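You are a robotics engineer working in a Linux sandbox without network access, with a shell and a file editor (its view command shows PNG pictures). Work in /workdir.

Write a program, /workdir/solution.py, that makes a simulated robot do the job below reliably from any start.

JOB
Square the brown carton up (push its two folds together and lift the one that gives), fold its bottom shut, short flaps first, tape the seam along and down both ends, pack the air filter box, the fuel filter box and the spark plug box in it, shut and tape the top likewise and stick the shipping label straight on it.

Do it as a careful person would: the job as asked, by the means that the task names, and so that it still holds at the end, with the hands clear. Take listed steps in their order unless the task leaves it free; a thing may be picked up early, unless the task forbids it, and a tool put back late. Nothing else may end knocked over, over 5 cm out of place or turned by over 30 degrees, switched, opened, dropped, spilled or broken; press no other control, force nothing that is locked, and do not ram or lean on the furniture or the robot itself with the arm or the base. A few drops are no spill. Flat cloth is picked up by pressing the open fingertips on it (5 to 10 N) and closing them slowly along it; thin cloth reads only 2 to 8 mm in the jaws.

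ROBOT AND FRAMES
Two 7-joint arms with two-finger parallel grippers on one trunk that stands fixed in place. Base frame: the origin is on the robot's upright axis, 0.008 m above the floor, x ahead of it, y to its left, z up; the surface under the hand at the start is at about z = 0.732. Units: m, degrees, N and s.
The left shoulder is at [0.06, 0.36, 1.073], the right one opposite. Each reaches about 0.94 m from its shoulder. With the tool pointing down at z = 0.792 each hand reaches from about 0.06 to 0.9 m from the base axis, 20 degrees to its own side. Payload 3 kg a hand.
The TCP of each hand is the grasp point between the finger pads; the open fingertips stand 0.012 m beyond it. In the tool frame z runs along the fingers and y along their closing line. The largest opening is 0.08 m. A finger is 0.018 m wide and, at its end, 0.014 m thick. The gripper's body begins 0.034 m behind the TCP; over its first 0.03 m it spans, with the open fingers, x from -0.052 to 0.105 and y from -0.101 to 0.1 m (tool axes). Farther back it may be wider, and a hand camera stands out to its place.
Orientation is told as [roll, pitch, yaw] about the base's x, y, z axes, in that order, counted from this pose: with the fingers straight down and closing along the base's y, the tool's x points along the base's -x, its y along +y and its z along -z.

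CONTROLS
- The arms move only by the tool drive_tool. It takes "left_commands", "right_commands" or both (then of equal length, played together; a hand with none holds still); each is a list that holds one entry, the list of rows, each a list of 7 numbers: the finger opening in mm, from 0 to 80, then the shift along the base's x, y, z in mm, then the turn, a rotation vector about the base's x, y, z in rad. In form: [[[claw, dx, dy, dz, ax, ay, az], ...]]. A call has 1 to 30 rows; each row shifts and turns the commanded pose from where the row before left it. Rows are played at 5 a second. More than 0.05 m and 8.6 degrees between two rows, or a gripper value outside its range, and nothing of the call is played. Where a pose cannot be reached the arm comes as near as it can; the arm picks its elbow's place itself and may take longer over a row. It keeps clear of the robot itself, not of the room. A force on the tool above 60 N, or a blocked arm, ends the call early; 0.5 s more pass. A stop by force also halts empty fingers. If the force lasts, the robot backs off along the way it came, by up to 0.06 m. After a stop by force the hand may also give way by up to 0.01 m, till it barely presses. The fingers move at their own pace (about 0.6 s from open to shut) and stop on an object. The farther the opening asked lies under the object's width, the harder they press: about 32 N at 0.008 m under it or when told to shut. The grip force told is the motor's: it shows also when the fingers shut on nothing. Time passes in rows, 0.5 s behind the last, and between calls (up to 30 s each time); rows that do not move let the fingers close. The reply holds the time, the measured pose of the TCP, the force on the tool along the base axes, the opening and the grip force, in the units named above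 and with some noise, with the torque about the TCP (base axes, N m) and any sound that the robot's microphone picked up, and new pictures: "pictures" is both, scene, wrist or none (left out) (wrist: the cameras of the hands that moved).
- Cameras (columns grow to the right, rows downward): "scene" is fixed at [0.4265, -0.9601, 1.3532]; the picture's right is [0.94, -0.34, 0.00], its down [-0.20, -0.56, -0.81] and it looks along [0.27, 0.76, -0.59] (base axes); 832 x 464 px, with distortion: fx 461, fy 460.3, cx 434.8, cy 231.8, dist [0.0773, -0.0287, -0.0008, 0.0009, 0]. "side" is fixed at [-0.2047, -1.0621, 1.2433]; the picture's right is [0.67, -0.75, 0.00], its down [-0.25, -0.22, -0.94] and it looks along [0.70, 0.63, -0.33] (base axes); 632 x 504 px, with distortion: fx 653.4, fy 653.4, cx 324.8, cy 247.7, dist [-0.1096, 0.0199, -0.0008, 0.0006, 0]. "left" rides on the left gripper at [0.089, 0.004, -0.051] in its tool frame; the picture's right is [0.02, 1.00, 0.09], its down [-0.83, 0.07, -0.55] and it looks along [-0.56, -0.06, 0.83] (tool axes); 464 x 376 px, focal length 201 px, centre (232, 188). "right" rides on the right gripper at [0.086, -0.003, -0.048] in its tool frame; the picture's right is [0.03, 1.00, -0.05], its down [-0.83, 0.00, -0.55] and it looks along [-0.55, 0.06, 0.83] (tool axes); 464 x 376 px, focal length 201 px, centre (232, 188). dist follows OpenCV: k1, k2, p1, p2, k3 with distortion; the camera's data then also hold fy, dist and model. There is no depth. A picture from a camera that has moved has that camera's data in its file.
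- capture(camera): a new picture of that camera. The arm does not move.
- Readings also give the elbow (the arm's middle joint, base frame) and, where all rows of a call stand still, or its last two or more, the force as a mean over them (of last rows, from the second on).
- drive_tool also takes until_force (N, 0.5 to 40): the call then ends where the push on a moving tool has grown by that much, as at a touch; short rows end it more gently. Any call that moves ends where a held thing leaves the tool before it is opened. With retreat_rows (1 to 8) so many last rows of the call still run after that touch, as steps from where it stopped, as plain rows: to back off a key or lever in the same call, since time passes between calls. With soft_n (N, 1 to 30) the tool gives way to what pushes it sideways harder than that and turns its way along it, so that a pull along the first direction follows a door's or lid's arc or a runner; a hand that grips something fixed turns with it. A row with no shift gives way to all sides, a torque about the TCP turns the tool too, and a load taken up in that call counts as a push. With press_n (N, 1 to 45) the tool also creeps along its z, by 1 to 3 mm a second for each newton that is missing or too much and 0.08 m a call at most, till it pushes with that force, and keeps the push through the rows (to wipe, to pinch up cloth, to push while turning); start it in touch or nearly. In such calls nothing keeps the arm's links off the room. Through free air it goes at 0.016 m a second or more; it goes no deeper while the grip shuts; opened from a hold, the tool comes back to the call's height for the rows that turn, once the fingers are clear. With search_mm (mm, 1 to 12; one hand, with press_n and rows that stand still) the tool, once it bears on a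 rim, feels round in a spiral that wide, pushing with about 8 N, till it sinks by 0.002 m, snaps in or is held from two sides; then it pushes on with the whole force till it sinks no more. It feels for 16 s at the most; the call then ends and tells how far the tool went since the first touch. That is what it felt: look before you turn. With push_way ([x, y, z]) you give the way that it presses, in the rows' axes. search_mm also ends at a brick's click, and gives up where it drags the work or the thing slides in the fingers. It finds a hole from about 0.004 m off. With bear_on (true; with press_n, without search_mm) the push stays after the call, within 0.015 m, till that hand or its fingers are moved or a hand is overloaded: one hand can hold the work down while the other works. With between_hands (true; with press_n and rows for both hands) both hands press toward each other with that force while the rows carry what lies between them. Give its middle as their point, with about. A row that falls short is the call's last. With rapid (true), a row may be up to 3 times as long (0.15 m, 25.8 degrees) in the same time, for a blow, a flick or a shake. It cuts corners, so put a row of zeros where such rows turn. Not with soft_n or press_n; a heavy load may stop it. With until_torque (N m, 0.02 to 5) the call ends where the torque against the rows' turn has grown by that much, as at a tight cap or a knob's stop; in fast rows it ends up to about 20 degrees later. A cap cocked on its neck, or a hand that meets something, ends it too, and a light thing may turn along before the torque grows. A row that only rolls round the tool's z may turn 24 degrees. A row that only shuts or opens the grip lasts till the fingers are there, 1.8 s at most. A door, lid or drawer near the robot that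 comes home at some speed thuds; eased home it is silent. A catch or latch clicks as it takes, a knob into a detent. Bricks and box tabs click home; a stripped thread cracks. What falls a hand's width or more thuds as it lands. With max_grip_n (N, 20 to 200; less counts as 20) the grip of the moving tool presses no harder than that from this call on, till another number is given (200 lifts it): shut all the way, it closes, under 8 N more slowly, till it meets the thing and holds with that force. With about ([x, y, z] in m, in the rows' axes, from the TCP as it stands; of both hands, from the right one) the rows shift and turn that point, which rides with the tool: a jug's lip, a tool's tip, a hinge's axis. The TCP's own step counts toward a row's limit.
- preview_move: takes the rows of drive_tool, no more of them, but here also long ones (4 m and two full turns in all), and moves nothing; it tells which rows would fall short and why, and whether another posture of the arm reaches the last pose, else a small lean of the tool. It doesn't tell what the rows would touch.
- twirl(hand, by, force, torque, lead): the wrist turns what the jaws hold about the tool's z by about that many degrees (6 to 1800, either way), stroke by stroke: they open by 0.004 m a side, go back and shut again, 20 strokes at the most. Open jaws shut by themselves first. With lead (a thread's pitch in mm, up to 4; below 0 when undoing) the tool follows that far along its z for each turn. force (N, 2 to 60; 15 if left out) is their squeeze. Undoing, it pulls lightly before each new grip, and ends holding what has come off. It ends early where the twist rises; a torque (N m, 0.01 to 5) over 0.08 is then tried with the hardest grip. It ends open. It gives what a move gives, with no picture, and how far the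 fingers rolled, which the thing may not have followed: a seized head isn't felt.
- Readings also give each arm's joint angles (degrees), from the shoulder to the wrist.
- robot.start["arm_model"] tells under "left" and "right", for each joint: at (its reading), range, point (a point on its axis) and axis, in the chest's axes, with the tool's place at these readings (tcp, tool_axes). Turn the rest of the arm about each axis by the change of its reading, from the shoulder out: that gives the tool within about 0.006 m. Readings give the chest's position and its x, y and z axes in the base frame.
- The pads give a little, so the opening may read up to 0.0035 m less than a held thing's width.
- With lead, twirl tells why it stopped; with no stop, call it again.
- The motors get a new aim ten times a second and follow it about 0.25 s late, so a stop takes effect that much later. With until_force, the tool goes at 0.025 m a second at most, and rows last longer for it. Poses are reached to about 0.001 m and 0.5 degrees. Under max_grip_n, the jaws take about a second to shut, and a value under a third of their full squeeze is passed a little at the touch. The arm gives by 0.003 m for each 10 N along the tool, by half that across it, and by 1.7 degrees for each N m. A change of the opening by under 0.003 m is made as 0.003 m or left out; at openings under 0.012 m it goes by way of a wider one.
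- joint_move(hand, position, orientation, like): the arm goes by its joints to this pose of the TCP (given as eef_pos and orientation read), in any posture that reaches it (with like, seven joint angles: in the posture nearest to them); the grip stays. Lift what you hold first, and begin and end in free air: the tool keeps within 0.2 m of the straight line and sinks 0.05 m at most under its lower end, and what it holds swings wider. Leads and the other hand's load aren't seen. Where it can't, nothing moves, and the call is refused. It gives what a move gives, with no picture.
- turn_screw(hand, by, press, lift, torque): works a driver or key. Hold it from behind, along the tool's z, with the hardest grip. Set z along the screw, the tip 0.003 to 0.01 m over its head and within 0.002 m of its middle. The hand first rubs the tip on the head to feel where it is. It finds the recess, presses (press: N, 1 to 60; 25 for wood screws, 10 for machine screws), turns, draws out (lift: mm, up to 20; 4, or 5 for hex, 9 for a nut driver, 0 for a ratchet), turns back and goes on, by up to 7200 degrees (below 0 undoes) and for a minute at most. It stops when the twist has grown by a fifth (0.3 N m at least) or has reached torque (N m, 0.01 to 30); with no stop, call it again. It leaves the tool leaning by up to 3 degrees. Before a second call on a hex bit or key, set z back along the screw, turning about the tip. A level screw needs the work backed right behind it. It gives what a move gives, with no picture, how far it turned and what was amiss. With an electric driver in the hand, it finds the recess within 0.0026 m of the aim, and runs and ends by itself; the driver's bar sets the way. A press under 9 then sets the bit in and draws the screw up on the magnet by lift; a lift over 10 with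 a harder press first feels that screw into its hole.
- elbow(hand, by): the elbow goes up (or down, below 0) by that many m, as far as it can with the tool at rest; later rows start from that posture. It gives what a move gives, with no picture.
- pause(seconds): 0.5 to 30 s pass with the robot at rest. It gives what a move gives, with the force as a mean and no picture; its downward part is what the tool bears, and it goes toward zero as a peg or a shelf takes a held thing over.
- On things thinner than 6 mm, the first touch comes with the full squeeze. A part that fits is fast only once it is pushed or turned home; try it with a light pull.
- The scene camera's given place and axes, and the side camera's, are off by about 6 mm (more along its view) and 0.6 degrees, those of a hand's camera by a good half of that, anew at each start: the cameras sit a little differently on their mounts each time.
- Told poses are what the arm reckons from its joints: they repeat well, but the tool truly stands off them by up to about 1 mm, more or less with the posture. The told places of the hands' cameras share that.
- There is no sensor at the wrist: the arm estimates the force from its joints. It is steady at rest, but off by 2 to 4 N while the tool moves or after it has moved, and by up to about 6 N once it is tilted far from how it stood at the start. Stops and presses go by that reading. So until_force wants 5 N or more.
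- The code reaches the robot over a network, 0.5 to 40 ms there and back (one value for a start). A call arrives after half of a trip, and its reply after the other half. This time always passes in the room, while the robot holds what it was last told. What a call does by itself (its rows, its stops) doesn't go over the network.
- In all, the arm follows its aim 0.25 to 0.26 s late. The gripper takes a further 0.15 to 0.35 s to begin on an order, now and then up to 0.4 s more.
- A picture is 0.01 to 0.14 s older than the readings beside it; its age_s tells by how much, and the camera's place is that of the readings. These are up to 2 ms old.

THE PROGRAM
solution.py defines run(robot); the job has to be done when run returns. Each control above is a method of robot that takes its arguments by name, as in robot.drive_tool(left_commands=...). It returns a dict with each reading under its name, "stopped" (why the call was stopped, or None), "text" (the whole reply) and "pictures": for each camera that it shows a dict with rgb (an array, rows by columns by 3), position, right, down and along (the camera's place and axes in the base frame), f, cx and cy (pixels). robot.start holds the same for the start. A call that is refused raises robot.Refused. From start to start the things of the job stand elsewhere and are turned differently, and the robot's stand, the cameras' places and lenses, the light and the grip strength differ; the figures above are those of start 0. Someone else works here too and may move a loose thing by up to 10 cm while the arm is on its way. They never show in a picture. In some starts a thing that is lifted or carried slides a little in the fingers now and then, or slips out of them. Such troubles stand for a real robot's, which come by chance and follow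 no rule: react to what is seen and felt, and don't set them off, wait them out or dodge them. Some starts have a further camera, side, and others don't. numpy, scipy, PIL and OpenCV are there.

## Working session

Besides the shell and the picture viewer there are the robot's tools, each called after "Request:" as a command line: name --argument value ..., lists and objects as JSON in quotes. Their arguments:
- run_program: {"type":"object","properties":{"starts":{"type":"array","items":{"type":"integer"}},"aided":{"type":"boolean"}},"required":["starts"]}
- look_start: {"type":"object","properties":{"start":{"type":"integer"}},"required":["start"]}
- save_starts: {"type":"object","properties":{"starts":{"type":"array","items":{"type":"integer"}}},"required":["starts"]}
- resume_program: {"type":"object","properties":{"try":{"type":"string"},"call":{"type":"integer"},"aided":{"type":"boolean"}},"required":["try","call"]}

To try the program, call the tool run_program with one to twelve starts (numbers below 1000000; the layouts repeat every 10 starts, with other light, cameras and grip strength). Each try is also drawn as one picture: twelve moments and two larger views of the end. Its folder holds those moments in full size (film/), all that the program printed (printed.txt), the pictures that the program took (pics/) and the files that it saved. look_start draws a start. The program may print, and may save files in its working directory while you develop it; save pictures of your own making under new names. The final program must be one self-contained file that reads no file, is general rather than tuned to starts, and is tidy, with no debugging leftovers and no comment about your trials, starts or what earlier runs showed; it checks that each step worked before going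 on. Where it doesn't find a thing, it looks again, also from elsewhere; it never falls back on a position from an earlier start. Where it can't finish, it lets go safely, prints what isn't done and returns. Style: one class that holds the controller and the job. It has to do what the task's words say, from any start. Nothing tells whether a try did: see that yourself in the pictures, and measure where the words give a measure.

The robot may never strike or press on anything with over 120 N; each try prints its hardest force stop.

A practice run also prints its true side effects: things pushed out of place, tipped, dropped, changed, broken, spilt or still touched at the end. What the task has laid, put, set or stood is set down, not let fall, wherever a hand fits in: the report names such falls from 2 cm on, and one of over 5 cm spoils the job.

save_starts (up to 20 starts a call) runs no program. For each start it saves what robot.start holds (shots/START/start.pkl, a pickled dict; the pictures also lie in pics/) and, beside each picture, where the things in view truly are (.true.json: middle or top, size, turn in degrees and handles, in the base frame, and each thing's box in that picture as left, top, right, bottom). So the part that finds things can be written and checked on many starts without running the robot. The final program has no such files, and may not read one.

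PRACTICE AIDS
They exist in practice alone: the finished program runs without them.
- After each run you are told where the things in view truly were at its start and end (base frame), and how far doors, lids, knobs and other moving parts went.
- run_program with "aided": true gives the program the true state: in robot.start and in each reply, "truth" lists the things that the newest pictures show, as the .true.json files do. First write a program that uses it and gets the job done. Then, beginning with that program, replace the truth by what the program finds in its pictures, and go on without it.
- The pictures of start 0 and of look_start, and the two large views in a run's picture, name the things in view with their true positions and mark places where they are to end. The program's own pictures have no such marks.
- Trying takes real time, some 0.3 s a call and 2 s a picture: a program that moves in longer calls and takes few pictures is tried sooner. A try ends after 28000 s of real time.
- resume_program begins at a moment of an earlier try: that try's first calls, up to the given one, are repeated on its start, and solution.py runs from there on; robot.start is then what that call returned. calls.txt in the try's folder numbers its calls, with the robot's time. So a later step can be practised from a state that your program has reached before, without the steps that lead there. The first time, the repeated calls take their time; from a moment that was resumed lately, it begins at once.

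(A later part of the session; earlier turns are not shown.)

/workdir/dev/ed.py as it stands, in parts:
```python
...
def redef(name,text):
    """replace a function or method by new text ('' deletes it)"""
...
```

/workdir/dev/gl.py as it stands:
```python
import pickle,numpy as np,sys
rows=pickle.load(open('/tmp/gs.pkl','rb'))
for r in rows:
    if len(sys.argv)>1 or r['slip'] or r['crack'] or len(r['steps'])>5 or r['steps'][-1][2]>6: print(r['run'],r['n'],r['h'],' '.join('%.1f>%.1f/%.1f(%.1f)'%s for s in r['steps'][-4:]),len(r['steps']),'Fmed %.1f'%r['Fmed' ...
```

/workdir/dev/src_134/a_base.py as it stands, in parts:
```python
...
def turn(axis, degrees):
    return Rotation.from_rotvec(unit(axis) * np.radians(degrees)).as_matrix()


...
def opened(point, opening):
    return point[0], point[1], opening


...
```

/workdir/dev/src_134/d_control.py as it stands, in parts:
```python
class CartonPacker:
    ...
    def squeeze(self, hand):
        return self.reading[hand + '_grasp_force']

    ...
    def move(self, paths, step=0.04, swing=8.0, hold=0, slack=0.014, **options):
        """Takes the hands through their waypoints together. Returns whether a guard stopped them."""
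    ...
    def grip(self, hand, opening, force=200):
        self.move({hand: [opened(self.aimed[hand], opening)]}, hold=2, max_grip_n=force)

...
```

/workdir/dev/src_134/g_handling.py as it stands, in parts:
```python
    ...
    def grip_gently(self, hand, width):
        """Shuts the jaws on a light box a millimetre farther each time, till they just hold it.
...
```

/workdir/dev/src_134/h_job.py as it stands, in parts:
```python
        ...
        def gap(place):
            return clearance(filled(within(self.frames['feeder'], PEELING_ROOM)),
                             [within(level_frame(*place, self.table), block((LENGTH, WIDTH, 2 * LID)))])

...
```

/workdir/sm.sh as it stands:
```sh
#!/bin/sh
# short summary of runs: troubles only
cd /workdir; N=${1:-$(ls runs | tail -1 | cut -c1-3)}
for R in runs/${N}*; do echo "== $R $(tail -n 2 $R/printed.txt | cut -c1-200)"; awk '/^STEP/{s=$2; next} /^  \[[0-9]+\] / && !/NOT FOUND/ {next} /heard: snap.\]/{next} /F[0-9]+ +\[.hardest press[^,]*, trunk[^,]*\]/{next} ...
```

Request:
resume_program --try "130_start143" --call 452

```text
start 143: the program ran to its end; ended at 1278 s after 212 calls; force stops 0; side effects: air filter box is still touched; picture: runs/142_start143/film.png
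truly, at the start (base frame, m): brown carton middle [0.74, 0.001, 0.749], turned -104.0 degrees; air filter box middle [0.659, 0.206, 0.767], turned -112.0 degrees; brown carton inside top [0.696, 0.012, 0.825], turned -104.0 degrees; fuel filter box middle [0.793, 0.19, 0.767], turned 109.0 degrees; spark plug box middle [0.747, 0.299, 0.761], turned 175.0 degrees; shipping label middle [0.91, 0.198, 0.822], turned -93.0 degrees; brown carton back bottom flap middle [0.618, -0.123, 0.758], turned to 0.0 degrees (shut 90.0, open 0.0); brown carton right bottom flap middle [0.613, -0.158, 0.751], turned to -0.0 degrees (shut 90.0, open 0.0); brown carton left bottom flap middle [0.665, 0.056, 0.755], turned to 0.0 degrees (shut 90.0, open 0.0); brown carton front bottom flap middle [0.653, 0.022, 0.749], turned to 0.0 degrees (shut 90.0, open 0.0); brown carton back wall middle [0.704, -0.144, 0.758], turned to 178.0 degrees (shut 90.0, open 0.0); brown carton right wall middle [0.696, -0.179, 0.751], turned to 2.0 degrees (shut 90.0, open 0.0); brown carton left wall middle [0.748, 0.036, 0.755], turned to 2.0 degrees (shut 90.0, open 0.0)
truly, at the end (base frame, m): brown carton middle [0.653, -0.165, 0.799], turned 167.0 degrees; air filter box middle [0.66, 0.43, 0.767], turned -112.0 degrees; fuel filter box middle [0.851, 0.411, 0.767], turned 108.0 degrees; spark plug box middle [0.62, -0.094, 0.769], turned 79.0 degrees; shipping label middle [0.91, 0.198, 0.822], turned -93.0 degrees; brown carton front top flap middle [0.647, -0.194, 0.874], turned to -51.9 degrees (shut 90.0, open 0.0); label feeder middle [0.936, 0.197, 0.784], turned -93.0 degrees; brown carton right top flap middle [0.56, -0.065, 0.884], turned to 0.2 degrees (shut 90.0, open 0.0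); brown carton back top flap middle [0.691, 0.015, 0.874], turned to -51.0 degrees (shut 90.0, open 0.0); brown carton right wall middle [0.56, -0.065, 0.799], turned to 89.2 degrees (shut 90.0, open 0.0)
truly, parts that move: brown carton back bottom flap turns from 90 (shut) to 0 (open) degrees: 0 at the start, 0 to 0 on the way, 0 at the end; brown carton right bottom flap turns from 90 (shut) to 0 (open) degrees: -0 at the start, -0 to -0 on the way, -0 at the end; brown carton left bottom flap turns from 90 (shut) to 0 (open) degrees: 0 at the start, 0 to 0 on the way, 0 at the end; brown carton front bottom flap turns from 90 (shut) to 0 (open) degrees: 0 at the start, 0 to 0 on the way, 0 at the end; brown carton back wall turns from 90 (shut) to 0 (open) degrees: 178 at the start, 178 to 178 on the way, 178 at the end; brown carton right wall turns from 90 (shut) to 0 (open) degrees: 2 at the start, 2 to 89.2 on the way, 89.2 at the end; brown carton left wall turns from 90 (shut) to 0 (open) degrees: 2 at the start, 2 to 2 on the way, 2 at the end; brown carton front top flap turns from 90 (shut) to 0 (open) degrees: -51.9 at the start, -51.9 to -51.9 on the way, -51.9 at the end
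55.9:55.9/0.0 54.9:55.5/2.0 54.3:55.1/3.9 4 then 3.8  
55.9:55.9/0.0 54.9:55.5/1.9 54.6:55.1/3.3 4 then 3.3  
54.9:55.5/2.0 54.6:55.9/0.0 54.9:55.5/2.6 5 then 3.1  
54.9:55.5/2.0 54.3:55.9/0.0 54.9:55.5/2.8 5 then 2.3  
56.3:56.2/0.1 55.3:55.5/0.6 54.6:55.1/4.1 4 then 4.0  
55.9:55.9/0.0 54.9:55.5/1.6 54.6:55.1/4.2 4 then 3.9  
55.9:55.9/0.1 54.9:55.5/2.0 54.6:55.1/4.6 4 then 3.8  
56.6:56.6/0.0 55.6:55.9/0.0 54.6:55.5/2.6 3 then 3.1  
56.3:56.2/0.0 55.3:55.5/0.9 54.6:55.1/4.0 5 then 4.0  
56.9:57.0/0.0 55.9:55.9/0.1 54.9:55.5/2.4 3 then 2.0  
56.9:57.0/0.1 55.9:55.9/0.1 54.9:55.5/2.9 3 then 2.2  
56.9:57.0/0.1 55.9:55.9/0.1 54.9:55.5/2.3 3 then 1.9  
56.3:56.2/0.0 55.3:55.9/0.0 54.9:55.5/2.6 5 then 2.4  
56.9:57.0/0.1 55.9:55.9/0.0 54.9:55.5/2.1 3 then 2.4  
56.9:57.0/0.0 55.9:55.9/0.1 54.9:55.5/2.1 3 then 1.8  
56.9:57.0/0.0 55.9:55.9/0.1 54.9:55.5/2.2 3 then 1.8  
56.9:57.0/0.1 55.9:55.9/0.0 54.9:55.5/2.9 3 then 2.3  
56.3:56.2/0.1 55.3:55.9/0.0 54.9:55.5/3.3 5 then 3.1  
55.9:55.9/0.1 54.9:55.5/1.6 54.3:55.1/3.9 4 then 3.1  
56.9:57.0/0.1 55.9:55.9/0.0 54.9:55.5/2.1 3 then 2.3
```

```bash
cd /workdir && sed -n 1,104p src/d_control.py
```

```text
class CartonPacker:
    """The controller and the job. A step that fails raises RuntimeError."""

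    def __init__(self, robot):
        self.robot = robot
        self.reading = robot.start
        self.heard = ''
        self.aimed = {hand: (*self.pose(hand), 80) for hand in HANDS}
        self.mount = {hand: within(inverse(self.pose(hand)), camera_pose(robot.start['pictures'][hand])) for hand in HANDS}
        self.camera_error = {hand: np.zeros(6) for hand in HANDS}
        self.balance = {}
        self.held = {}
        self.table = 0.74
        self.table_edges = []
        self.frames, self.boxes, self.homes = {}, {}, {}
        self.forms = {'carton': [FLAT_ANGLE], 'gun': [], 'feeder': [], 'label': [], 'board': [], **{name: [1] for name in GOODS}}
        self.stances = dict.fromkeys(self.forms, 0)
        self.middle = 0
        self.flaws = []
        self.clinging = set()
        self.squaring_place = self.work_place = self.gun_rest = self.swept = None

    # ------------------------------------------------------------ readings

    def call(self, control, **arguments):
        try:
            reply = getattr(self.robot, control)(**arguments)
        except self.robot.Refused as refusal:
            raise RuntimeError(f'{control} was refused: {refusal}') from None
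        if 'left_eef_pos' in reply:
            self.reading = reply
        self.heard += ' '.join(line for line in reply['text'].splitlines() if 'heard' in line)
        return reply

    def pose(self, hand):
        turned = Rotation.from_euler('xyz', self.reading[hand + '_orientation'], degrees=True)
        return np.array(self.reading[hand + '_eef_pos']), turned.as_matrix() @ TOOL_DOWN

    def joints(self, hand):
        return np.radians(self.reading[hand + '_joint angles'])

    def force(self, hand):
        return np.array(self.reading[hand + '_ft_force'])

    def squeeze(self, hand):
        return self.reading[hand + '_grasp_force']

    def gap(self, hand):
        return self.reading[hand + '_finger_gap']

    # ------------------------------------------------------------ motion

    def move(self, paths, step=0.04, swing=8.0, hold=0, slack=0.014, **options):
        """Takes the hands through their waypoints together. Returns whether a guard stopped them."""
        rows = {hand: [] for hand in paths}
        aimed = dict(self.aimed)
        for i in range(max(map(len, paths.values()))):
            goals = {hand: path[min(i, len(path) - 1)] for hand, path in paths.items()}
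            legs = {hand: (goal[0] - aimed[hand][0], rotvec(goal[1] @ aimed[hand][1].T)) for hand, goal in goals.items()}
            count = int(np.ceil(max(max(np.linalg.norm(shift) / step, np.degrees(np.linalg.norm(spin)) / swing, 1)
                                    for shift, spin in legs.values()) - 1e-6))
            for hand, (shift, spin) in legs.items():
                aimed[hand] = (*goals[hand], aimed[hand][2])[:3]
                rows[hand] += [np.r_[aimed[hand][2], shift * 1000 / count, spin / count].tolist()] * count
        for hand in paths:
            rows[hand] += [[float(aimed[hand][2])] + [0.0] * 6] * hold
        self.aimed = aimed
        for first in range(0, len(rows[hand]), 30):
            reply = self.call('drive_tool', **{h + '_commands': [rows[h][first:first + 30]] for h in paths}, **options)
            why = reply['stopped']
            for hand in HANDS:
                if why or hand + ' hand out of reach' in reply['text']:
                    self.aimed = {**self.aimed, hand: (*self.pose(hand), aimed[hand][2])}
            if why and 'left the tool' in why or not self.still_holds():
                self.lose_load()
                raise RuntimeError('it slipped out of the fingers')
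            if why and 'until_force' in options and 'limit' not in why:
                return True
            if why:
                raise RuntimeError(why.split(' (the readings')[0])
        for hand in paths:
            if apart(self.aimed[hand], aimed[hand]) > slack:
                raise RuntimeError(f'the {hand} hand fell short of its aim')
        return False

    def still_holds(self):
        """Whether the fingers feel what they were holding; a grip that reads slack is read once more."""
        if any(self.squeeze(hand) < 0.4 for hand in self.held):
            self.call('pause', seconds=1)
        return all(self.squeeze(hand) >= 0.4 for hand in self.held)

    def lose_load(self):
        """What was held is taken to lie under the hand until it is found again."""
        for hand, (name, grip) in self.held.items():
            self.note(name, self.resting(name, place_of(within(self.pose(hand), inverse(grip)))))
        self.held = {}

    def nudge(self, hand, by, **options):
        return self.move({hand: [shifted(self.aimed[hand], by)]}, **options)

    def grip(self, hand, opening, force=200):
        self.move({hand: [opened(self.aimed[hand], opening)]}, hold=2, max_grip_n=force)
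```

```bash
cd /workdir && python3 - <<'E'
exec(open('dev/ed.py').read())
redef('grip_gently','''    def grip_gently(self, hand, width):
        """Shuts the jaws on a light box a millimetre farther each time, till they just hold it.

        They go by whole millimetres from where they stand, and leave a small change out. So an order that is
        eased off as they arrive lets them rest on the box without pressing on.
        """
        point, reached, holds = self.aimed[hand], 1.02 * width + 1.2, 0
        for count in range(20):
            self.grip(hand, width + 6)
            target = 1000 * self.gap(hand) - round(1000 * self.gap(hand) - reached + 1)
            closing = [(point[0], point[1] @ turn(Y, 0.6 * row), target) for row in range(1, 3 if count < 12 else 4)]
            self.move({hand: [*closing, opened(point, min(reached, target + 1.3) + 0.05)]}, hold=3)
            reached, holds = 1000 * self.gap(hand), holds + (self.squeeze(hand) > 1.5)
            if holds == 2 or self.squeeze(hand) > 3.5:
                return
''')
E
sed -n 8,28p src/g_handling.py; ./build.sh 0 1 - 4
```

```text
        self.nudge(hand, 0.001 * unit(way), hold=1)
        return self.pose(hand)[0]

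    def grip_gently(self, hand, width):
        """Shuts the jaws on a light box a millimetre farther each time, till they just hold it.

        They go by whole millimetres from where they stand, and leave a small change out. So an order that is
        eased off as they arrive lets them rest on the box without pressing on.
        """
        point, reached, holds = self.aimed[hand], 1.02 * width + 1.2, 0
        for count in range(20):
            self.grip(hand, width + 6)
            target = 1000 * self.gap(hand) - round(1000 * self.gap(hand) - reached + 1)
            closing = [(point[0], point[1] @ turn(Y, 0.6 * row), target) for row in range(1, 3 if count < 12 else 4)]
            self.move({hand: [*closing, opened(point, min(reached, target + 1.3) + 0.05)]}, hold=3)
            reached, holds = 1000 * self.gap(hand), holds + (self.squeeze(hand) > 1.5)
            if holds == 2 or self.squeeze(hand) > 3.5:
                return

    def reach_for(self, name, choose):
        """Sets the open fingers round a thing, by the grip that choose() gives for it as it lies. Returns the hand and the grip."""
```

Request:
run_program --starts '[128,152,139,149]' --aided true

```text
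start 128: the program ran to its end; ended at 235 s after 125 calls; force stops 0; side effects: none; picture: runs/143_start128/film.png
truly, at the start (base frame, m): brown carton middle [0.662, -0.298, 0.745], turned -68.0 degrees; air filter box middle [0.61, 0.009, 0.763], turned 96.0 degrees; brown carton inside top [0.62, -0.314, 0.822], turned -68.0 degrees; fuel filter box middle [0.884, -0.201, 0.763], turned -73.0 degrees; spark plug box middle [0.716, -0.054, 0.757], turned -37.0 degrees; shipping label middle [0.905, -0.04, 0.819], turned -90.0 degrees; brown carton back bottom flap middle [0.634, -0.47, 0.754], turned to 0.0 degrees (shut 90.0, open 0.0); brown carton right bottom flap middle [0.65, -0.501, 0.748], turned to -0.0 degrees (shut 90.0, open 0.0); brown carton front bottom flap middle [0.579, -0.331, 0.745], turned to 0.0 degrees (shut 90.0, open 0.0); brown carton left bottom flap middle [0.57, -0.297, 0.752], turned to 0.0 degrees (shut 90.0, open 0.0); brown carton back wall middle [0.717, -0.438, 0.754], turned to 178.0 degrees (shut 90.0, open 0.0); red tape gun middle [0.668, -0.672, 0.772], turned 47.0 degrees; brown carton right wall middle [0.729, -0.47, 0.748], turned to 2.0 degrees (shut 90.0, open 0.0); brown carton left wall middle [0.649, -0.265, 0.752], turned to 2.0 degrees (shut 90.0, open 0.0); brown carton back top flap middle [0.799, -0.405, 0.754], turned to 0.0 degrees (shut 90.0, open 0.0); brown carton left top flap middle [0.728, -0.234, 0.752], turned to 0.0 degrees (shut 90.0, open 0.0)
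truly, at the end (base frame, m): brown carton middle [0.662, -0.298, 0.745], turned -68.0 degrees; air filter box middle [0.757, 0.168, 0.763], turned 95.0 degrees; brown carton inside top [0.62, -0.314, 0.822], turned -68.0 degrees; fuel filter box middle [0.54, -0.48, 0.763], turned -73.0 degrees; spark plug box middle [0.66, 0.191, 0.757], turned -37.0 degrees; shipping label middle [0.905, -0.04, 0.819], turned -90.0 degrees; brown carton back bottom flap middle [0.634, -0.47, 0.754], turned to 0.0 degrees (shut 90.0, open 0.0); brown carton right bottom flap middle [0.65, -0.501, 0.748], turned to -0.0 degrees (shut 90.0, open 0.0); brown carton front bottom flap middle [0.579, -0.331, 0.745], turned to 0.0 degrees (shut 90.0, open 0.0); brown carton left bottom flap middle [0.57, -0.297, 0.752], turned to 0.0 degrees (shut 90.0, open 0.0); brown carton back wall middle [0.717, -0.438, 0.754], turned to 178.0 degrees (shut 90.0, open 0.0); brown carton right wall middle [0.729, -0.47, 0.748], turned to 2.0 degrees (shut 90.0, open 0.0); red tape gun middle [0.668, -0.672, 0.772], turned 47.0 degrees; brown carton left wall middle [0.649, -0.265, 0.752], turned to 2.0 degrees (shut 90.0, open 0.0); brown carton back top flap middle [0.799, -0.405, 0.754], turned to 0.0 degrees (shut 90.0, open 0.0); brown carton right top flap middle [0.808, -0.439, 0.748], turned to -0.0 degrees (shut 90.0, open 0.0)
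truly, parts that move: brown carton back bottom flap turns from 90 (shut) to 0 (open) degrees: 0 at the start, 0 to 0 on the way, 0 at the end; brown carton right bottom flap turns from 90 (shut) to 0 (open) degrees: -0 at the start, -0 to -0 on the way, -0 at the end; brown carton front bottom flap turns from 90 (shut) to 0 (open) degrees: 0 at the start, 0 to 0 on the way, 0 at the end; brown carton left bottom flap turns from 90 (shut) to 0 (open) degrees: 0 at the start, 0 to 0 on the way, 0 at the end; brown carton back wall turns from 90 (shut) to 0 (open) degrees: 178 at the start, 178 to 178 on the way, 178 at the end; brown carton right wall turns from 90 (shut) to 0 (open) degrees: 2 at the start, 2 to 2 on the way, 2 at the end; brown carton left wall turns from 90 (shut) to 0 (open) degrees: 2 at the start, 2 to 2 on the way, 2 at the end; brown carton back top flap turns from 90 (shut) to 0 (open) degrees: 0 at the start, 0 to 0 on the way, 0 at the end

start 152: the program ran to its end; ended at 190 s after 104 calls; force stops 0; side effects: none; picture: runs/143_start152/film.png
truly, at the start (base frame, m): brown carton middle [0.738, -0.039, 0.744], turned -107.0 degrees; air filter box middle [0.62, 0.221, 0.761], turned 145.0 degrees; brown carton inside top [0.695, -0.026, 0.821], turned -107.0 degrees; fuel filter box middle [0.765, 0.164, 0.761], turned 137.0 degrees; spark plug box middle [0.752, 0.316, 0.756], turned 100.0 degrees; shipping label middle [0.933, 0.18, 0.817], turned -78.0 degrees; brown carton back bottom flap middle [0.609, -0.156, 0.753], turned to 0.0 degrees (shut 90.0, open 0.0); brown carton back wall middle [0.694, -0.182, 0.753], turned to 178.0 degrees (shut 90.0, open 0.0); brown carton right bottom flap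 middle [0.603, -0.191, 0.747], turned to -0.0 degrees (shut 90.0, open 0.0); brown carton front bottom flap middle [0.653, -0.013, 0.744], turned to 0.0 degrees (shut 90.0, open 0.0); brown carton back top flap middle [0.779, -0.208, 0.753], turned to 0.0 degrees (shut 90.0, open 0.0); brown carton left bottom flap middle [0.667, 0.02, 0.751], turned to 0.0 degrees (shut 90.0, open 0.0); brown carton left wall middle [0.748, -0.005, 0.751], turned to 2.0 degrees (shut 90.0, open 0.0); brown carton front top flap middle [0.823, -0.064, 0.744], turned to 0.0 degrees (shut 90.0, open 0.0); brown carton left top flap middle [0.829, -0.03, 0.751], turned to 0.0 degrees (shut 90.0, open 0.0)
truly, at the end (base frame, m): brown carton middle [0.738, -0.039, 0.744], turned -107.0 degrees; air filter box middle [0.588, 0.311, 0.761], turned 144.0 degrees; brown carton inside top [0.695, -0.026, 0.821], turned -107.0 degrees; fuel filter box middle [0.827, 0.241, 0.761], turned 107.0 degrees; spark plug box middle [0.752, 0.316, 0.756], turned 100.0 degrees; shipping label middle [0.933, 0.18, 0.817], turned -78.0 degrees; red tape gun middle [0.895, -0.487, 0.771], turned -16.0 degrees; brown carton back top flap middle [0.779, -0.208, 0.753], turned to 0.0 degrees (shut 90.0, open 0.0); brown carton back wall middle [0.694, -0.182, 0.753], turned to 178.0 degrees (shut 90.0, open 0.0); brown carton back bottom flap middle [0.609, -0.156, 0.753], turned to 0.0 degrees (shut 90.0, open 0.0); brown carton right bottom flap middle [0.603, -0.191, 0.747], turned to -0.0 degrees (shut 90.0, open 0.0); brown carton front top flap middle [0.823, -0.064, 0.744], turned to 0.0 degrees (shut 90.0, open 0.0); brown carton left top flap middle [0.829, -0.03, 0.751], turned to 0.0 degrees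 (shut 90.0, open 0.0); brown carton left wall middle [0.748, -0.005, 0.751], turned to 2.0 degrees (shut 90.0, open 0.0); brown carton front bottom flap middle [0.653, -0.013, 0.744], turned to 0.0 degrees (shut 90.0, open 0.0); brown carton left bottom flap middle [0.667, 0.02, 0.751], turned to 0.0 degrees (shut 90.0, open 0.0)
truly, parts that move: brown carton back bottom flap turns from 90 (shut) to 0 (open) degrees: 0 at the start, 0 to 0 on the way, 0 at the end; brown carton back wall turns from 90 (shut) to 0 (open) degrees: 178 at the start, 178 to 178 on the way, 178 at the end; brown carton right bottom flap turns from 90 (shut) to 0 (open) degrees: -0 at the start, -0 to -0 on the way, -0 at the end; brown carton front bottom flap turns from 90 (shut) to 0 (open) degrees: 0 at the start, 0 to 0 on the way, 0 at the end; brown carton back top flap turns from 90 (shut) to 0 (open) degrees: 0 at the start, 0 to 0 on the way, 0 at the end; brown carton left bottom flap turns from 90 (shut) to 0 (open) degrees: 0 at the start, 0 to 0 on the way, 0 at the end; brown carton left wall turns from 90 (shut) to 0 (open) degrees: 2 at the start, 2 to 2 on the way, 2 at the end; brown carton front top flap turns from 90 (shut) to 0 (open) degrees: 0 at the start, 0 to 0 on the way, 0 at the end

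start 139: the program ran to its end; ended at 234 s after 132 calls; force stops 0; side effects: none; picture: runs/143_start139/film.png
truly, at the start (base frame, m): brown carton middle [0.72, -0.077, 0.74], turned -84.0 degrees; air filter box middle [0.787, 0.089, 0.76], turned 13.0 degrees; brown carton inside top [0.676, -0.082, 0.817], turned -84.0 degrees; fuel filter box middle [0.902, 0.119, 0.76], turned -57.0 degrees; spark plug box middle [0.595, 0.175, 0.753], turned 97.0 degrees; shipping label middle [0.841, 0.239, 0.813], turned -88.0 degrees; brown carton back bottom flap middle [0.647, -0.235, 0.749], turned to 0.0 degrees (shut 90.0, open 0.0); brown carton right bottom flap middle [0.655, -0.27, 0.743], turned to -0.0 degrees (shut 90.0, open 0.0); brown carton front bottom flap middle [0.632, -0.086, 0.74], turned to 0.0 degrees (shut 90.0, open 0.0); label feeder middle [0.867, 0.24, 0.776], turned -88.0 degrees; brown carton left bottom flap middle [0.632, -0.051, 0.746], turned to 0.0 degrees (shut 90.0, open 0.0); brown carton back wall middle [0.736, -0.226, 0.749], turned to 178.0 degrees (shut 90.0, open 0.0); brown carton right wall middle [0.739, -0.262, 0.743], turned to 2.0 degrees (shut 90.0, open 0.0); brown carton left wall middle [0.717, -0.042, 0.746], turned to 2.0 degrees (shut 90.0, open 0.0); brown carton back top flap middle [0.824, -0.217, 0.749], turned to 0.0 degrees (shut 90.0, open 0.0); brown carton right top flap middle [0.824, -0.253, 0.743], turned to -0.0 degrees (shut 90.0, open 0.0)
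truly, at the end (base frame, m): brown carton middle [0.72, -0.077, 0.74], turned -84.0 degrees; air filter box middle [0.732, 0.36, 0.76], turned 12.0 degrees; brown carton inside top [0.676, -0.082, 0.817], turned -84.0 degrees; fuel filter box middle [0.876, 0.383, 0.76], turned -58.0 degrees; spark plug box middle [0.565, 0.361, 0.753], turned 96.0 degrees; shipping label middle [0.841, 0.239, 0.813], turned -88.0 degrees; label feeder middle [0.867, 0.24, 0.776], turned -88.0 degrees; brown carton right bottom flap middle [0.655, -0.27, 0.743], turned to -0.0 degrees (shut 90.0, open 0.0); brown carton back bottom flap middle [0.647, -0.235, 0.749], turned to 0.0 degrees (shut 90.0, open 0.0); brown carton right wall middle [0.739, -0.262, 0.743], turned to 2.0 degrees (shut 90.0, open 0.0)
truly, parts that move: brown carton back bottom flap turns from 90 (shut) to 0 (open) degrees: 0 at the start, 0 to 0 on the way, 0 at the end; brown carton right bottom flap turns from 90 (shut) to 0 (open) degrees: -0 at the start, -0 to -0 on the way, -0 at the end; brown carton front bottom flap turns from 90 (shut) to 0 (open) degrees: 0 at the start, 0 to 0 on the way, 0 at the end; brown carton left bottom flap turns from 90 (shut) to 0 (open) degrees: 0 at the start, 0 to 0 on the way, 0 at the end; brown carton back wall turns from 90 (shut) to 0 (open) degrees: 178 at the start, 178 to 178 on the way, 178 at the end; brown carton right wall turns from 90 (shut) to 0 (open) degrees: 2 at the start, 2 to 2 on the way, 2 at the end; brown carton left wall turns from 90 (shut) to 0 (open) degrees: 2 at the start, 2 to 2 on the way, 2 at the end; brown carton back top flap turns from 90 (shut) to 0 (open) degrees: 0 at the start, 0 to 0 on the way, 0 at the end

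start 149: the program ran to its end; ended at 255 s after 131 calls; force stops 0; side effects: none; picture: runs/143_start149/film.png
truly, at the start (base frame, m): brown carton middle [0.72, -0.077, 0.74], turned -84.0 degrees; air filter box middle [0.787, 0.089, 0.76], turned 13.0 degrees; brown carton inside top [0.676, -0.082, 0.817], turned -84.0 degrees; fuel filter box middle [0.902, 0.119, 0.76], turned -57.0 degrees; spark plug box middle [0.595, 0.175, 0.753], turned 97.0 degrees; shipping label middle [0.841, 0.239, 0.813], turned -88.0 degrees; brown carton back bottom flap middle [0.647, -0.235, 0.749], turned to 0.0 degrees (shut 90.0, open 0.0); brown carton front bottom flap middle [0.632, -0.086, 0.74], turned to 0.0 degrees (shut 90.0, open 0.0); brown carton left bottom flap middle [0.632, -0.051, 0.746], turned to 0.0 degrees (shut 90.0, open 0.0); brown carton right bottom flap middle [0.655, -0.27, 0.743], turned to -0.0 degrees (shut 90.0, open 0.0); brown carton back wall middle [0.736, -0.226, 0.749], turned to 178.0 degrees (shut 90.0, open 0.0); brown carton left wall middle [0.717, -0.042, 0.746], turned to 2.0 degrees (shut 90.0, open 0.0); brown carton right wall middle [0.739, -0.262, 0.743], turned to 2.0 degrees (shut 90.0, open 0.0); label feeder middle [0.867, 0.24, 0.776], turned -88.0 degrees; brown carton left top flap middle [0.801, -0.034, 0.746], turned to 0.0 degrees (shut 90.0, open 0.0); brown carton back top flap middle [0.824, -0.217, 0.749], turned to 0.0 degrees (shut 90.0, open 0.0)
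truly, at the end (base frame, m): air filter box middle [0.781, 0.409, 0.76], turned 13.0 degrees; brown carton inside top [0.676, -0.082, 0.817], turned -84.0 degrees; fuel filter box middle [0.611, 0.433, 0.76], turned -58.0 degrees; spark plug box middle [0.684, 0.337, 0.753], turned 97.0 degrees; shipping label middle [0.841, 0.239, 0.813], turned -88.0 degrees; label feeder middle [0.867, 0.24, 0.776], turned -88.0 degrees; brown carton right bottom flap middle [0.655, -0.27, 0.743], turned to -0.0 degrees (shut 90.0, open 0.0); brown carton back bottom flap middle [0.647, -0.235, 0.749], turned to 0.0 degrees (shut 90.0, open 0.0); brown carton right wall middle [0.739, -0.262, 0.743], turned to 2.0 degrees (shut 90.0, open 0.0)
truly, parts that move: brown carton back bottom flap turns from 90 (shut) to 0 (open) degrees: 0 at the start, 0 to 0 on the way, 0 at the end; brown carton front bottom flap turns from 90 (shut) to 0 (open) degrees: 0 at the start, 0 to 0 on the way, 0 at the end; brown carton left bottom flap turns from 90 (shut) to 0 (open) degrees: 0 at the start, 0 to 0 on the way, 0 at the end; brown carton right bottom flap turns from 90 (shut) to 0 (open) degrees: -0 at the start, -0 to -0 on the way, -0 at the end; brown carton back wall turns from 90 (shut) to 0 (open) degrees: 178 at the start, 178 to 178 on the way, 178 at the end; brown carton left wall turns from 90 (shut) to 0 (open) degrees: 2 at the start, 2 to 2 on the way, 2 at the end; brown carton right wall turns from 90 (shut) to 0 (open) degrees: 2 at the start, 2 to 2 on the way, 2 at the end; brown carton left top flap turns from 90 (shut) to 0 (open) degrees: 0 at the start, 0 to 0 on the way, 0 at the end
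```

```bash
cd /workdir && python3 dev/gs.py 143; python3 dev/gl.py all | sed 's/(1\.[678])//g' | cut -c1-150; ./sm.sh 143 | grep -v elbow | cut -c1-200; cat tp.py | head -30; K=1 ./tp.py 134_start158 | cut -c1-220 | head -70
```

```text
11
143_start128 59 l 58.0>53.0/0.0 58.0>52.2/1.8 58.3>51.8/3.5 3 Fmed 3.4  
143_start128 79 l 32.8>26.9/0.3 31.9>26.5/4.0 2 Fmed 4.0  
143_start128 117 r 46.0>40.1/1.0 46.1>40.4/0.4 45.4>39.8/2.4 45.8>39.4/4.5 5 Fmed 4.2  
143_start139 61 l 65.0>60.1/0.1 65.0>59.1/0.1 65.1>58.7/1.7 64.7>58.7/2.8 4 Fmed 2.3  
143_start139 89 l 35.6>30.0/0.9 36.0>30.0/2.7 35.8>30.7/0.0 35.6>30.0/1.7 5 Fmed 1.1  
143_start139 124 l 51.0>46.1/0.0 51.0>45.1/0.3 51.1>44.9/2.2 51.0>44.8/2.9 4 Fmed 2.5  
143_start149 61 l 36.0>30.9/0.1 36.0>30.0/0.3 36.0>29.7/2.8 35.7>29.4/4.4 4 Fmed 4.4  
143_start149 86 l 63.9>60.0/0.1 63.9>59.1/0.1 63.9>58.5/2.5 64.5>57.9/3.0 4 Fmed 2.7  
143_start149 123 l 51.0>45.9/0.1 51.0>45.0/0.4 51.0>44.4/2.1 50.4>44.1/4.0 4 Fmed 3.6  
143_start152 58 l 58.0>52.9/0.2 58.0>52.1/0.6 58.2>52.1/5.9 3 Fmed 5.8  
143_start152 78 l 44.9>39.9/0.0 44.9>39.7/4.8 2 Fmed 4.8  
== runs/143_start128 
1:END (call 125, t 235, cpu 25)
== runs/143_start139 
1:END (call 132, t 234, cpu 26)
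== runs/143_start149 
1:END (call 131, t 255, cpu 25)
== runs/143_start152 
1:END (call 104, t 190, cpu 19)
#!/usr/bin/env python3
# tp.py RUN... : taping passes: roller (x,rise,slope) from the told pose, force in carton axes, gap, sounds
exec(open('/workdir/dev/off.py').read())
import os,re
for run in sys.argv[1:]:
    R=replies(run); d=glob.glob(f'/workdir/runs/{run}*')[0]; L=open(d+'/log.txt').read()
    for m in list(re.finditer(r'\[(\d+)\] grip v.*\] (\S+)\n',L))[:int(os.environ.get('K',2))]:
        n0=int(m[1]); step=int(re.findall(r'STEP (\d+)',L[:m.start()])[-1]); j=state(run,step); sw=float(m[2])
        p=np.array(re.findall(r'carton v\[.*?\] \[.*?\] \[(.*?)\]',L[:m.start()])[-1].split(),float); lid=level_frame(*p,j.table+j.middle+LID); out=[]; last=None
        for n in range(n0+6,n0+45):
            r=R.get(n)
            if not isinstance(r,dict) or 'right_eef_pos' not in r: continue
            j.reading=r; g=within(inverse(lid),within(j.pose('right'),inverse(gun_grip(8-sw)))); c=(g[0]+g[1]@GUN_ROLLER)*1000
            if c[2]>60 and out and c[0]<0 or abs(c[1])>80: break
            if last is not None and np.abs(c-last).max()<0.3: continue
            last=c; F=j.force('right')@lid[1]; h=''.join(w.strip()[0].upper() for l in r['text'].splitlines() if 'heard' in l for w in l[6:].split(','))
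            out.append(f"({c[0]:.0f},{c[2]:.0f},{np.degrees(np.arctan2(-g[1][2,0],g[1][0,0])):.0f})F{F[0]:.0f},{F[2]+4:.0f}g{j.gap('right')*1e4-220:.0f}{h}")
        print(run,step,f"grip {r['right_grasp_force']:.0f} swing {sw}:",*out)
134_start158 9 grip 26 swing -10.4: (146,-43,85)F0,2g1 (126,-43,85)F4,-0g1 (125,-43,86)F6,1g1R (123,-43,86)F5,1g1 (120,-42,87)F5,1g4 (118,1,88)F5,1g4R (102,27,90)F0,1g1 (101,17,90)F1,2g1 (101,14,90)F1,2g1 (100,14,90)F1,7
```

```bash
cd /workdir && grep -n "    def " src/h_job.py src/g_handling.py | cut -c1-110; ./tw.py 134_start15{0,1,2,3,4,5,6,7,8,9}
```

```text
src/h_job.py:4:    def survey(self):
src/h_job.py:22:    def clear_work_area(self):
src/h_job.py:27:    def make_room(self):
src/h_job.py:31:    def slide_carton(self):
src/h_job.py:49:    def square_up(self):
src/h_job.py:77:    def clamp_carton(self, axis, half, begin, rolls, height, goal, end):
src/h_job.py:92:    def stand_on_flaps(self):
src/h_job.py:102:    def carry_carton(self, goal, angle):
src/h_job.py:107:        def pinch(share, rise, opening):
src/h_job.py:124:    def shift_carton(self, goal):
src/h_job.py:130:    def bring_carton(self, goal):
src/h_job.py:140:    def turn_lengthwise(self):
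src/h_job.py:146:    def work_flaps(self, make_paths, *legs, dwell=0):
src/h_job.py:156:    def spread_long_flaps(self):
src/h_job.py:169:    def fold_short_flaps(self):
src/h_job.py:185:    def fold_long_flaps(self):
src/h_job.py:196:    def view_carton(self, hand, eye, target, body=None):
src/h_job.py:201:    def gun_path(self, *stages):
src/h_job.py:203:        def point(x, rise, slope, twist=0):
src/h_job.py:208:    def lid_path(self, *stages):
src/h_job.py:211:    def fetch_gun(self):
src/h_job.py:226:    def press_roller(self, *stage):
src/h_job.py:233:    def press_on_end(self, x, rise, slope):
src/h_job.py:247:    def press_on_lid(self, x):
src/h_job.py:257:    def lay_tape(self):
src/h_job.py:276:    def tape_far_end(self):
src/h_job.py:284:    def tape_near_end(self):
src/h_job.py:296:    def lay_gun_down(self, frame):
src/h_job.py:307:    def tape_shows(self):
src/h_job.py:321:    def tape_seam(self):
src/h_job.py:328:    def turn_over(self):
src/h_job.py:342:    def in_carton_frame(self, name):
src/h_job.py:345:    def packing_path(self, name, hand, grip):
src/h_job.py:351:    def stowed(self, name):
src/h_job.py:358:    def spread_fingers(self, hand, path):
src/h_job.py:364:    def pack(self, name):
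src/h_job.py:365:        def bias(hand, grip, _):
src/h_job.py:395:    def label_place(self):
src/h_job.py:398:    def clear_feeder(self):
src/h_job.py:400:        def gap(place):
src/h_job.py:412:    def peel_label(self):
src/h_job.py:414:        def cost(choice):
src/h_job.py:437:    def pinning_pose(self, hand, place):
src/h_job.py:446:    def stick_label(self):
src/h_job.py:465:    def press_label(self):
src/h_job.py:480:    def tidy_up(self):
src/h_job.py:485:    def steps(self):
src/h_job.py:508:    def run(self):
src/g_handling.py:4:    def touch(self, hand, way, force=6):
src/g_handling.py:11:    def grip_gently(self, hand, width):
src/g_handling.py:27:    def reach_for(self, name, choose):
src/g_handling.py:50:    def take(self, name, choose):
src/g_handling.py:66:    def best_grip(self, name, bias):
src/g_handling.py:74:    def put(self, hand, frame):
src/g_handling.py:82:    def leave(self, hand, frame):
src/g_handling.py:91:    def let_go(self, hand, opening):
src/g_handling.py:95:    def drag(self, name, goal, presses, force):
src/g_handling.py:116:    def draw_near(self, name):
src/g_handling.py:126:    def relocate(self, name, frame):
src/g_handling.py:127:        def bias(hand, grip, _):
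src/g_handling.py:132:    def flip_gun(self):
src/g_handling.py:136:        def reluctance(place):
src/g_handling.py:153:    def park(self, name, tolerance=0.8):
src/g_handling.py:172:    def clear_away(self, name):
src/g_handling.py:176:    def back_off(self):
src/g_handling.py:192:    def attempt(self, step, *arguments, tries=4):
```

```bash
cd /workdir && python3 - <<'E'
exec(open('dev/ed.py').read())
redef('grip_gently','''    def grip_gently(self, hand, width):
        """Shuts the jaws on a light box a little farther each time, till they just hold it.

        They go by whole millimetres from where they stand, and leave a small change out. So an order that is
        eased off as they arrive lets them rest on the box without pressing on.
        """
        point, reached, bite, holds = self.aimed[hand], 1.02 * width + 1.2, 1, 0
        for count in range(20):
            self.grip(hand, width + 6)
            target = 1000 * self.gap(hand) - round(1000 * self.gap(hand) - reached + bite)
            closing = [(point[0], point[1] @ turn(Y, 0.6 * row), target) for row in range(1, 3 if count < 12 else 4)]
            self.move({hand: [*closing, opened(point, min(reached, target + bite + 0.3) + 0.05)]}, hold=3)
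            reached, holds = 1000 * self.gap(hand), holds + (self.squeeze(hand) > 1.5)
            if holds == 3 or self.squeeze(hand) > 3:
                return
            bite = 2 if self.squeeze(hand) > 1 and reached - target > 0.65 else 1
''')
E
sed -n 196,327p src/h_job.py; ./tp.py 134_start158 | sed -n 2,3p | cut -c1-1200
```

```text
    def view_carton(self, hand, eye, target, body=None):
        """A view whose places are told from the middle of the lid."""
        origin, axes = shifted(self.frames['carton'], (self.middle + LID) * Z)
        return self.view_from(hand, origin + axes @ eye, origin + axes @ target, None if body is None else axes @ body)

    def gun_path(self, *stages):
        """A stage's twist about the fingers presses the roller on: the gun stays as it is, while the arm or the jaws give."""
        def point(x, rise, slope, twist=0):
            return within(within(gun_at(self.middle, x, rise, slope), self.held['right'][1]), (0 * X, turn(Z, twist), 0))

        return placed(self.frames['carton'], {'right': [point(*stage) for stage in stages]})

    def lid_path(self, *stages):
        return placed(self.frames['carton'], {'left': [on_lid(self.middle, *stage) for stage in stages]})

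    def fetch_gun(self):
        """Brings the gun over the carton's far end, with the elbow high so that the wrist stays clear of its stops."""
        self.clear_away('gun')
        self.bring_carton(self.work_place)
        self.gun_rest = self.frames['gun']
        self.take('gun', lambda: self.best_grip('gun', lambda hand, grip, reluctance: np.inf if reluctance else 0))
        self.travel('right', self.gun_path((0.15, 0.075, 90), (0.15, -0.05, 96), (-0.05, 0, 40), (-0.122, -0.045, 40))['right'])
        with contextlib.suppress(RuntimeError):
            self.call('elbow', hand='right', by=0.2)
        self.zero_aim('right')
        self.find('carton', [self.view_carton('left', eye, -0.06 * Z) for eye in ((-0.12, 0.2, 0.16), (-0.24, 0.02, 0.15))])
        if apart(self.frames['carton'], self.work_place) > 0.035:
            raise RuntimeError('the carton has been moved')
        self.check_gun_grip(self.view_carton('left', (-0.1, 0.01, 0.2), (0.15, 0, 0.11), Z))

    def press_roller(self, *stage):
        """Aims the gun at a stage, and returns how far the arm gives at the roller, in the carton's axes."""
        self.move(self.gun_path(stage), step=0.004, swing=1.5, hold=1)
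        reached, aimed = (within(within(pose, inverse(self.held['right'][1])), (GUN_ROLLER, np.eye(3)))[0]
                          for pose in (self.pose('right'), self.aimed['right']))
        return (reached - aimed) @ self.frames['carton'][1]

    def press_on_end(self, x, rise, slope):
        """Twists the roller against an end wall till the tape is heard and the arm has given a little more. Returns the twist."""
        self.heard, since = '', []
        for twist in np.sign(x) * np.r_[1:5, 6:27:2]:
            give = np.sign(x) * self.press_roller(x, rise, slope, twist)[0]
            if 'rip' in self.heard:
                since.append(give)
                if give > since[0] + 0.0015 or len(since) > 2:
                    break
        if not since:
            self.press_roller(1.2 * x, rise, slope)
            raise RuntimeError('the tape has not taken hold')
        return twist

    def press_on_lid(self, x):
        """Lowers the roller till it bears on the lid, which tells how far the gun has slid in the fingers."""
        self.zero_aim('right')
        for rise in ROLLER_RADIUS - np.arange(-0.005, 0.02, 0.003):
            give = self.press_roller(x, rise, 90)[2]
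            if give > 0.002:
                self.held['right'] = 'gun', shifted(self.held['right'][1], (ROLLER_RADIUS - rise - give) * X)
                return
        raise RuntimeError('the roller has not met the lid')

    def lay_tape(self):
        """Draws tape up the far end, along the seam and down the near end, while the left hand holds the flaps down."""
        self.travel('left', self.lid_path((-0.08, 0, 0.05))['left'])
        self.move(self.lid_path((-0.08, 0, -0.0127)), step=0.008, hold=1)
        self.note('carton', self.frames['carton'], [self.forms['carton'][0], 90, 90, 90, 90])
        self.confirm_carton()
        self.tape_far_end()
        self.press_on_lid(0.101)
        down = ROLLER_RADIUS - 0.004
        self.move(self.gun_path((0.099, down, 90), (0.07, down, 96), (0.017, down, 96)), step=0.005)
        self.move(self.lid_path((-0.08, 0, 0.04), (-0.08, 0.2, 0.05)), step=0.015)
        self.move(self.gun_path(*np.linspace((0.017, down, 96), (-0.053, down - 0.003, 40), 25)))
        self.travel('left', self.lid_path((0.04, 0.17, 0.055, 26))['left'])
        self.move(self.lid_path((0.04, 0.05, 0.025, 26)))
        self.move(self.lid_path((0.04, 0.05, -0.011, 26)), step=0.005, hold=1)
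        self.move(self.gun_path((-0.117, down - 0.003, 40)), step=0.004)
        self.tape_near_end()
        self.move(self.lid_path((0.04, 0.05, 0.04, 26), (0, 0.25, 0.06, 26)), step=0.02)

    def tape_far_end(self):
        """Rolls up the far end and lifts the roller over its edge."""
        self.move(self.gun_path((0.152, 0.025, 90), (0.147, -TAPE_END, 85)))
        twist = self.press_on_end(TAPE_REACH, -TAPE_END, 85)
        self.move(self.gun_path((TAPE_REACH, -0.002, 85, twist)), step=0.005)
        self.move(self.gun_path((TAPE_REACH, 0.006, 85, 2), (TAPE_REACH, 0.02, 86), (TAPE_REACH - 0.008, 0.025, 88), (0.101, 0.025, 90)),
                  step=0.005, swing=3)

    def tape_near_end(self):
        """Goes round the near edge, rolls down that end and tips the gun there till its blade cuts the tape."""
        x = 0.002 - TAPE_REACH
        self.move(self.gun_path((x - 0.004, 0.009, 40), (x - 0.013, 0.005, 40), (x - 0.013, -0.006, 40)), step=0.004)
        twist = self.press_on_end(x, -0.011, 40)
        lift = 0.0013 * min(-twist, 6)
        self.move(self.gun_path((x, 0.004 - TAPE_END - lift, 40, twist)), step=0.004)
        for slope in range(48, 73, 6):
            if not self.heard.endswith('snap'):
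                self.move(self.gun_path((x, 0.003 - TAPE_END, slope)), swing=2, hold=2)
        self.move(self.gun_path((x - 0.036, -0.045, 60)), step=0.005, swing=4)

    def lay_gun_down(self, frame):
        if self.held:
            self.put('right', frame)
        else:
            self.find('gun')
        for _ in range(3):
            if self.stances['gun'] or self.handiness('gun', self.frames['gun']) > IMPOSSIBLE:
                self.park('gun')
            if apart(self.frames['gun'], frame) > 0.03:
                self.relocate('gun', frame)

    def tape_shows(self):
        """Whether the long flaps lie shut and a strip stands out from the card along the seam and down both ends."""
        views = [self.view_carton(hand, (-0.2 * SIDE[hand], 0, 0.11), -0.08 * SIDE[hand] * X) for hand in HANDS]
        self.find('carton', views)
        origin, axes = shifted(self.frames['carton'], (self.middle + LID) * Z)
        for line in [np.linspace(-0.1 * X, 0.1 * X, 21)] + [np.linspace((x, 0, -0.012), (x, 0, -0.04), 8) for x in (-ON_END, ON_END)]:
            points, shows = origin + (line[:, None] + np.outer((-0.04, -0.01, 0.01, 0.04), Y)) @ axes.T, False
            for view in views if line[0, 2] == 0 else [views[int(line[0, 0] > 0)]]:
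                tone = sample(cv2.blur(view['tones'], (5, 3)), project(view, points))
                shows |= np.linalg.norm(tone[:, [1, 2]] - tone[:, [0, 3]], axis=-1).min(1) > 0.05
            if shows.mean() < 0.7:
                return False
        return min(self.forms['carton'][1::2]) > 80

    def tape_seam(self):
        self.attempt(self.fetch_gun)
        self.lay_tape()
        self.attempt(self.lay_gun_down, self.gun_rest)
        if not self.tape_shows():
            raise RuntimeError('the tape does not lie as it should')

134_start158 17 grip 26 swing 0.1: (149,-50,85)F1,0g1 (126,-49,85)F3,2g1R (126,-49,85)F4,2g1 (125,-7,86)F4,1g1 (101,20,90)F1,2g1 (101,12,90)F1,2g1 (102,12,90)F1,10g1SR (17,12,96)F2,12g1RR (-48,10,38)F0,10g1RRR (-49,10,39)F1,10g1 (-49,10,39)F2,8g1 (-112,9,38)F2,8g1RR (-135,-7,40)F0,2g1 (-124,-13,40)F-5,1g1R (-121,-11,39)F-4,1g4 (-119,-9,38)F-6,1g7 (-119,-42,38)F-4,2g7RR (-122,-42,48)F-0,1g7 (-122,-42,54)F-0,2g7 (-124,-42,60)F-3,1g7S (-158,-46,60)F1,1g7 (-157,-46,60)F1,0g7 (-158,40,60)F0,0g7
```

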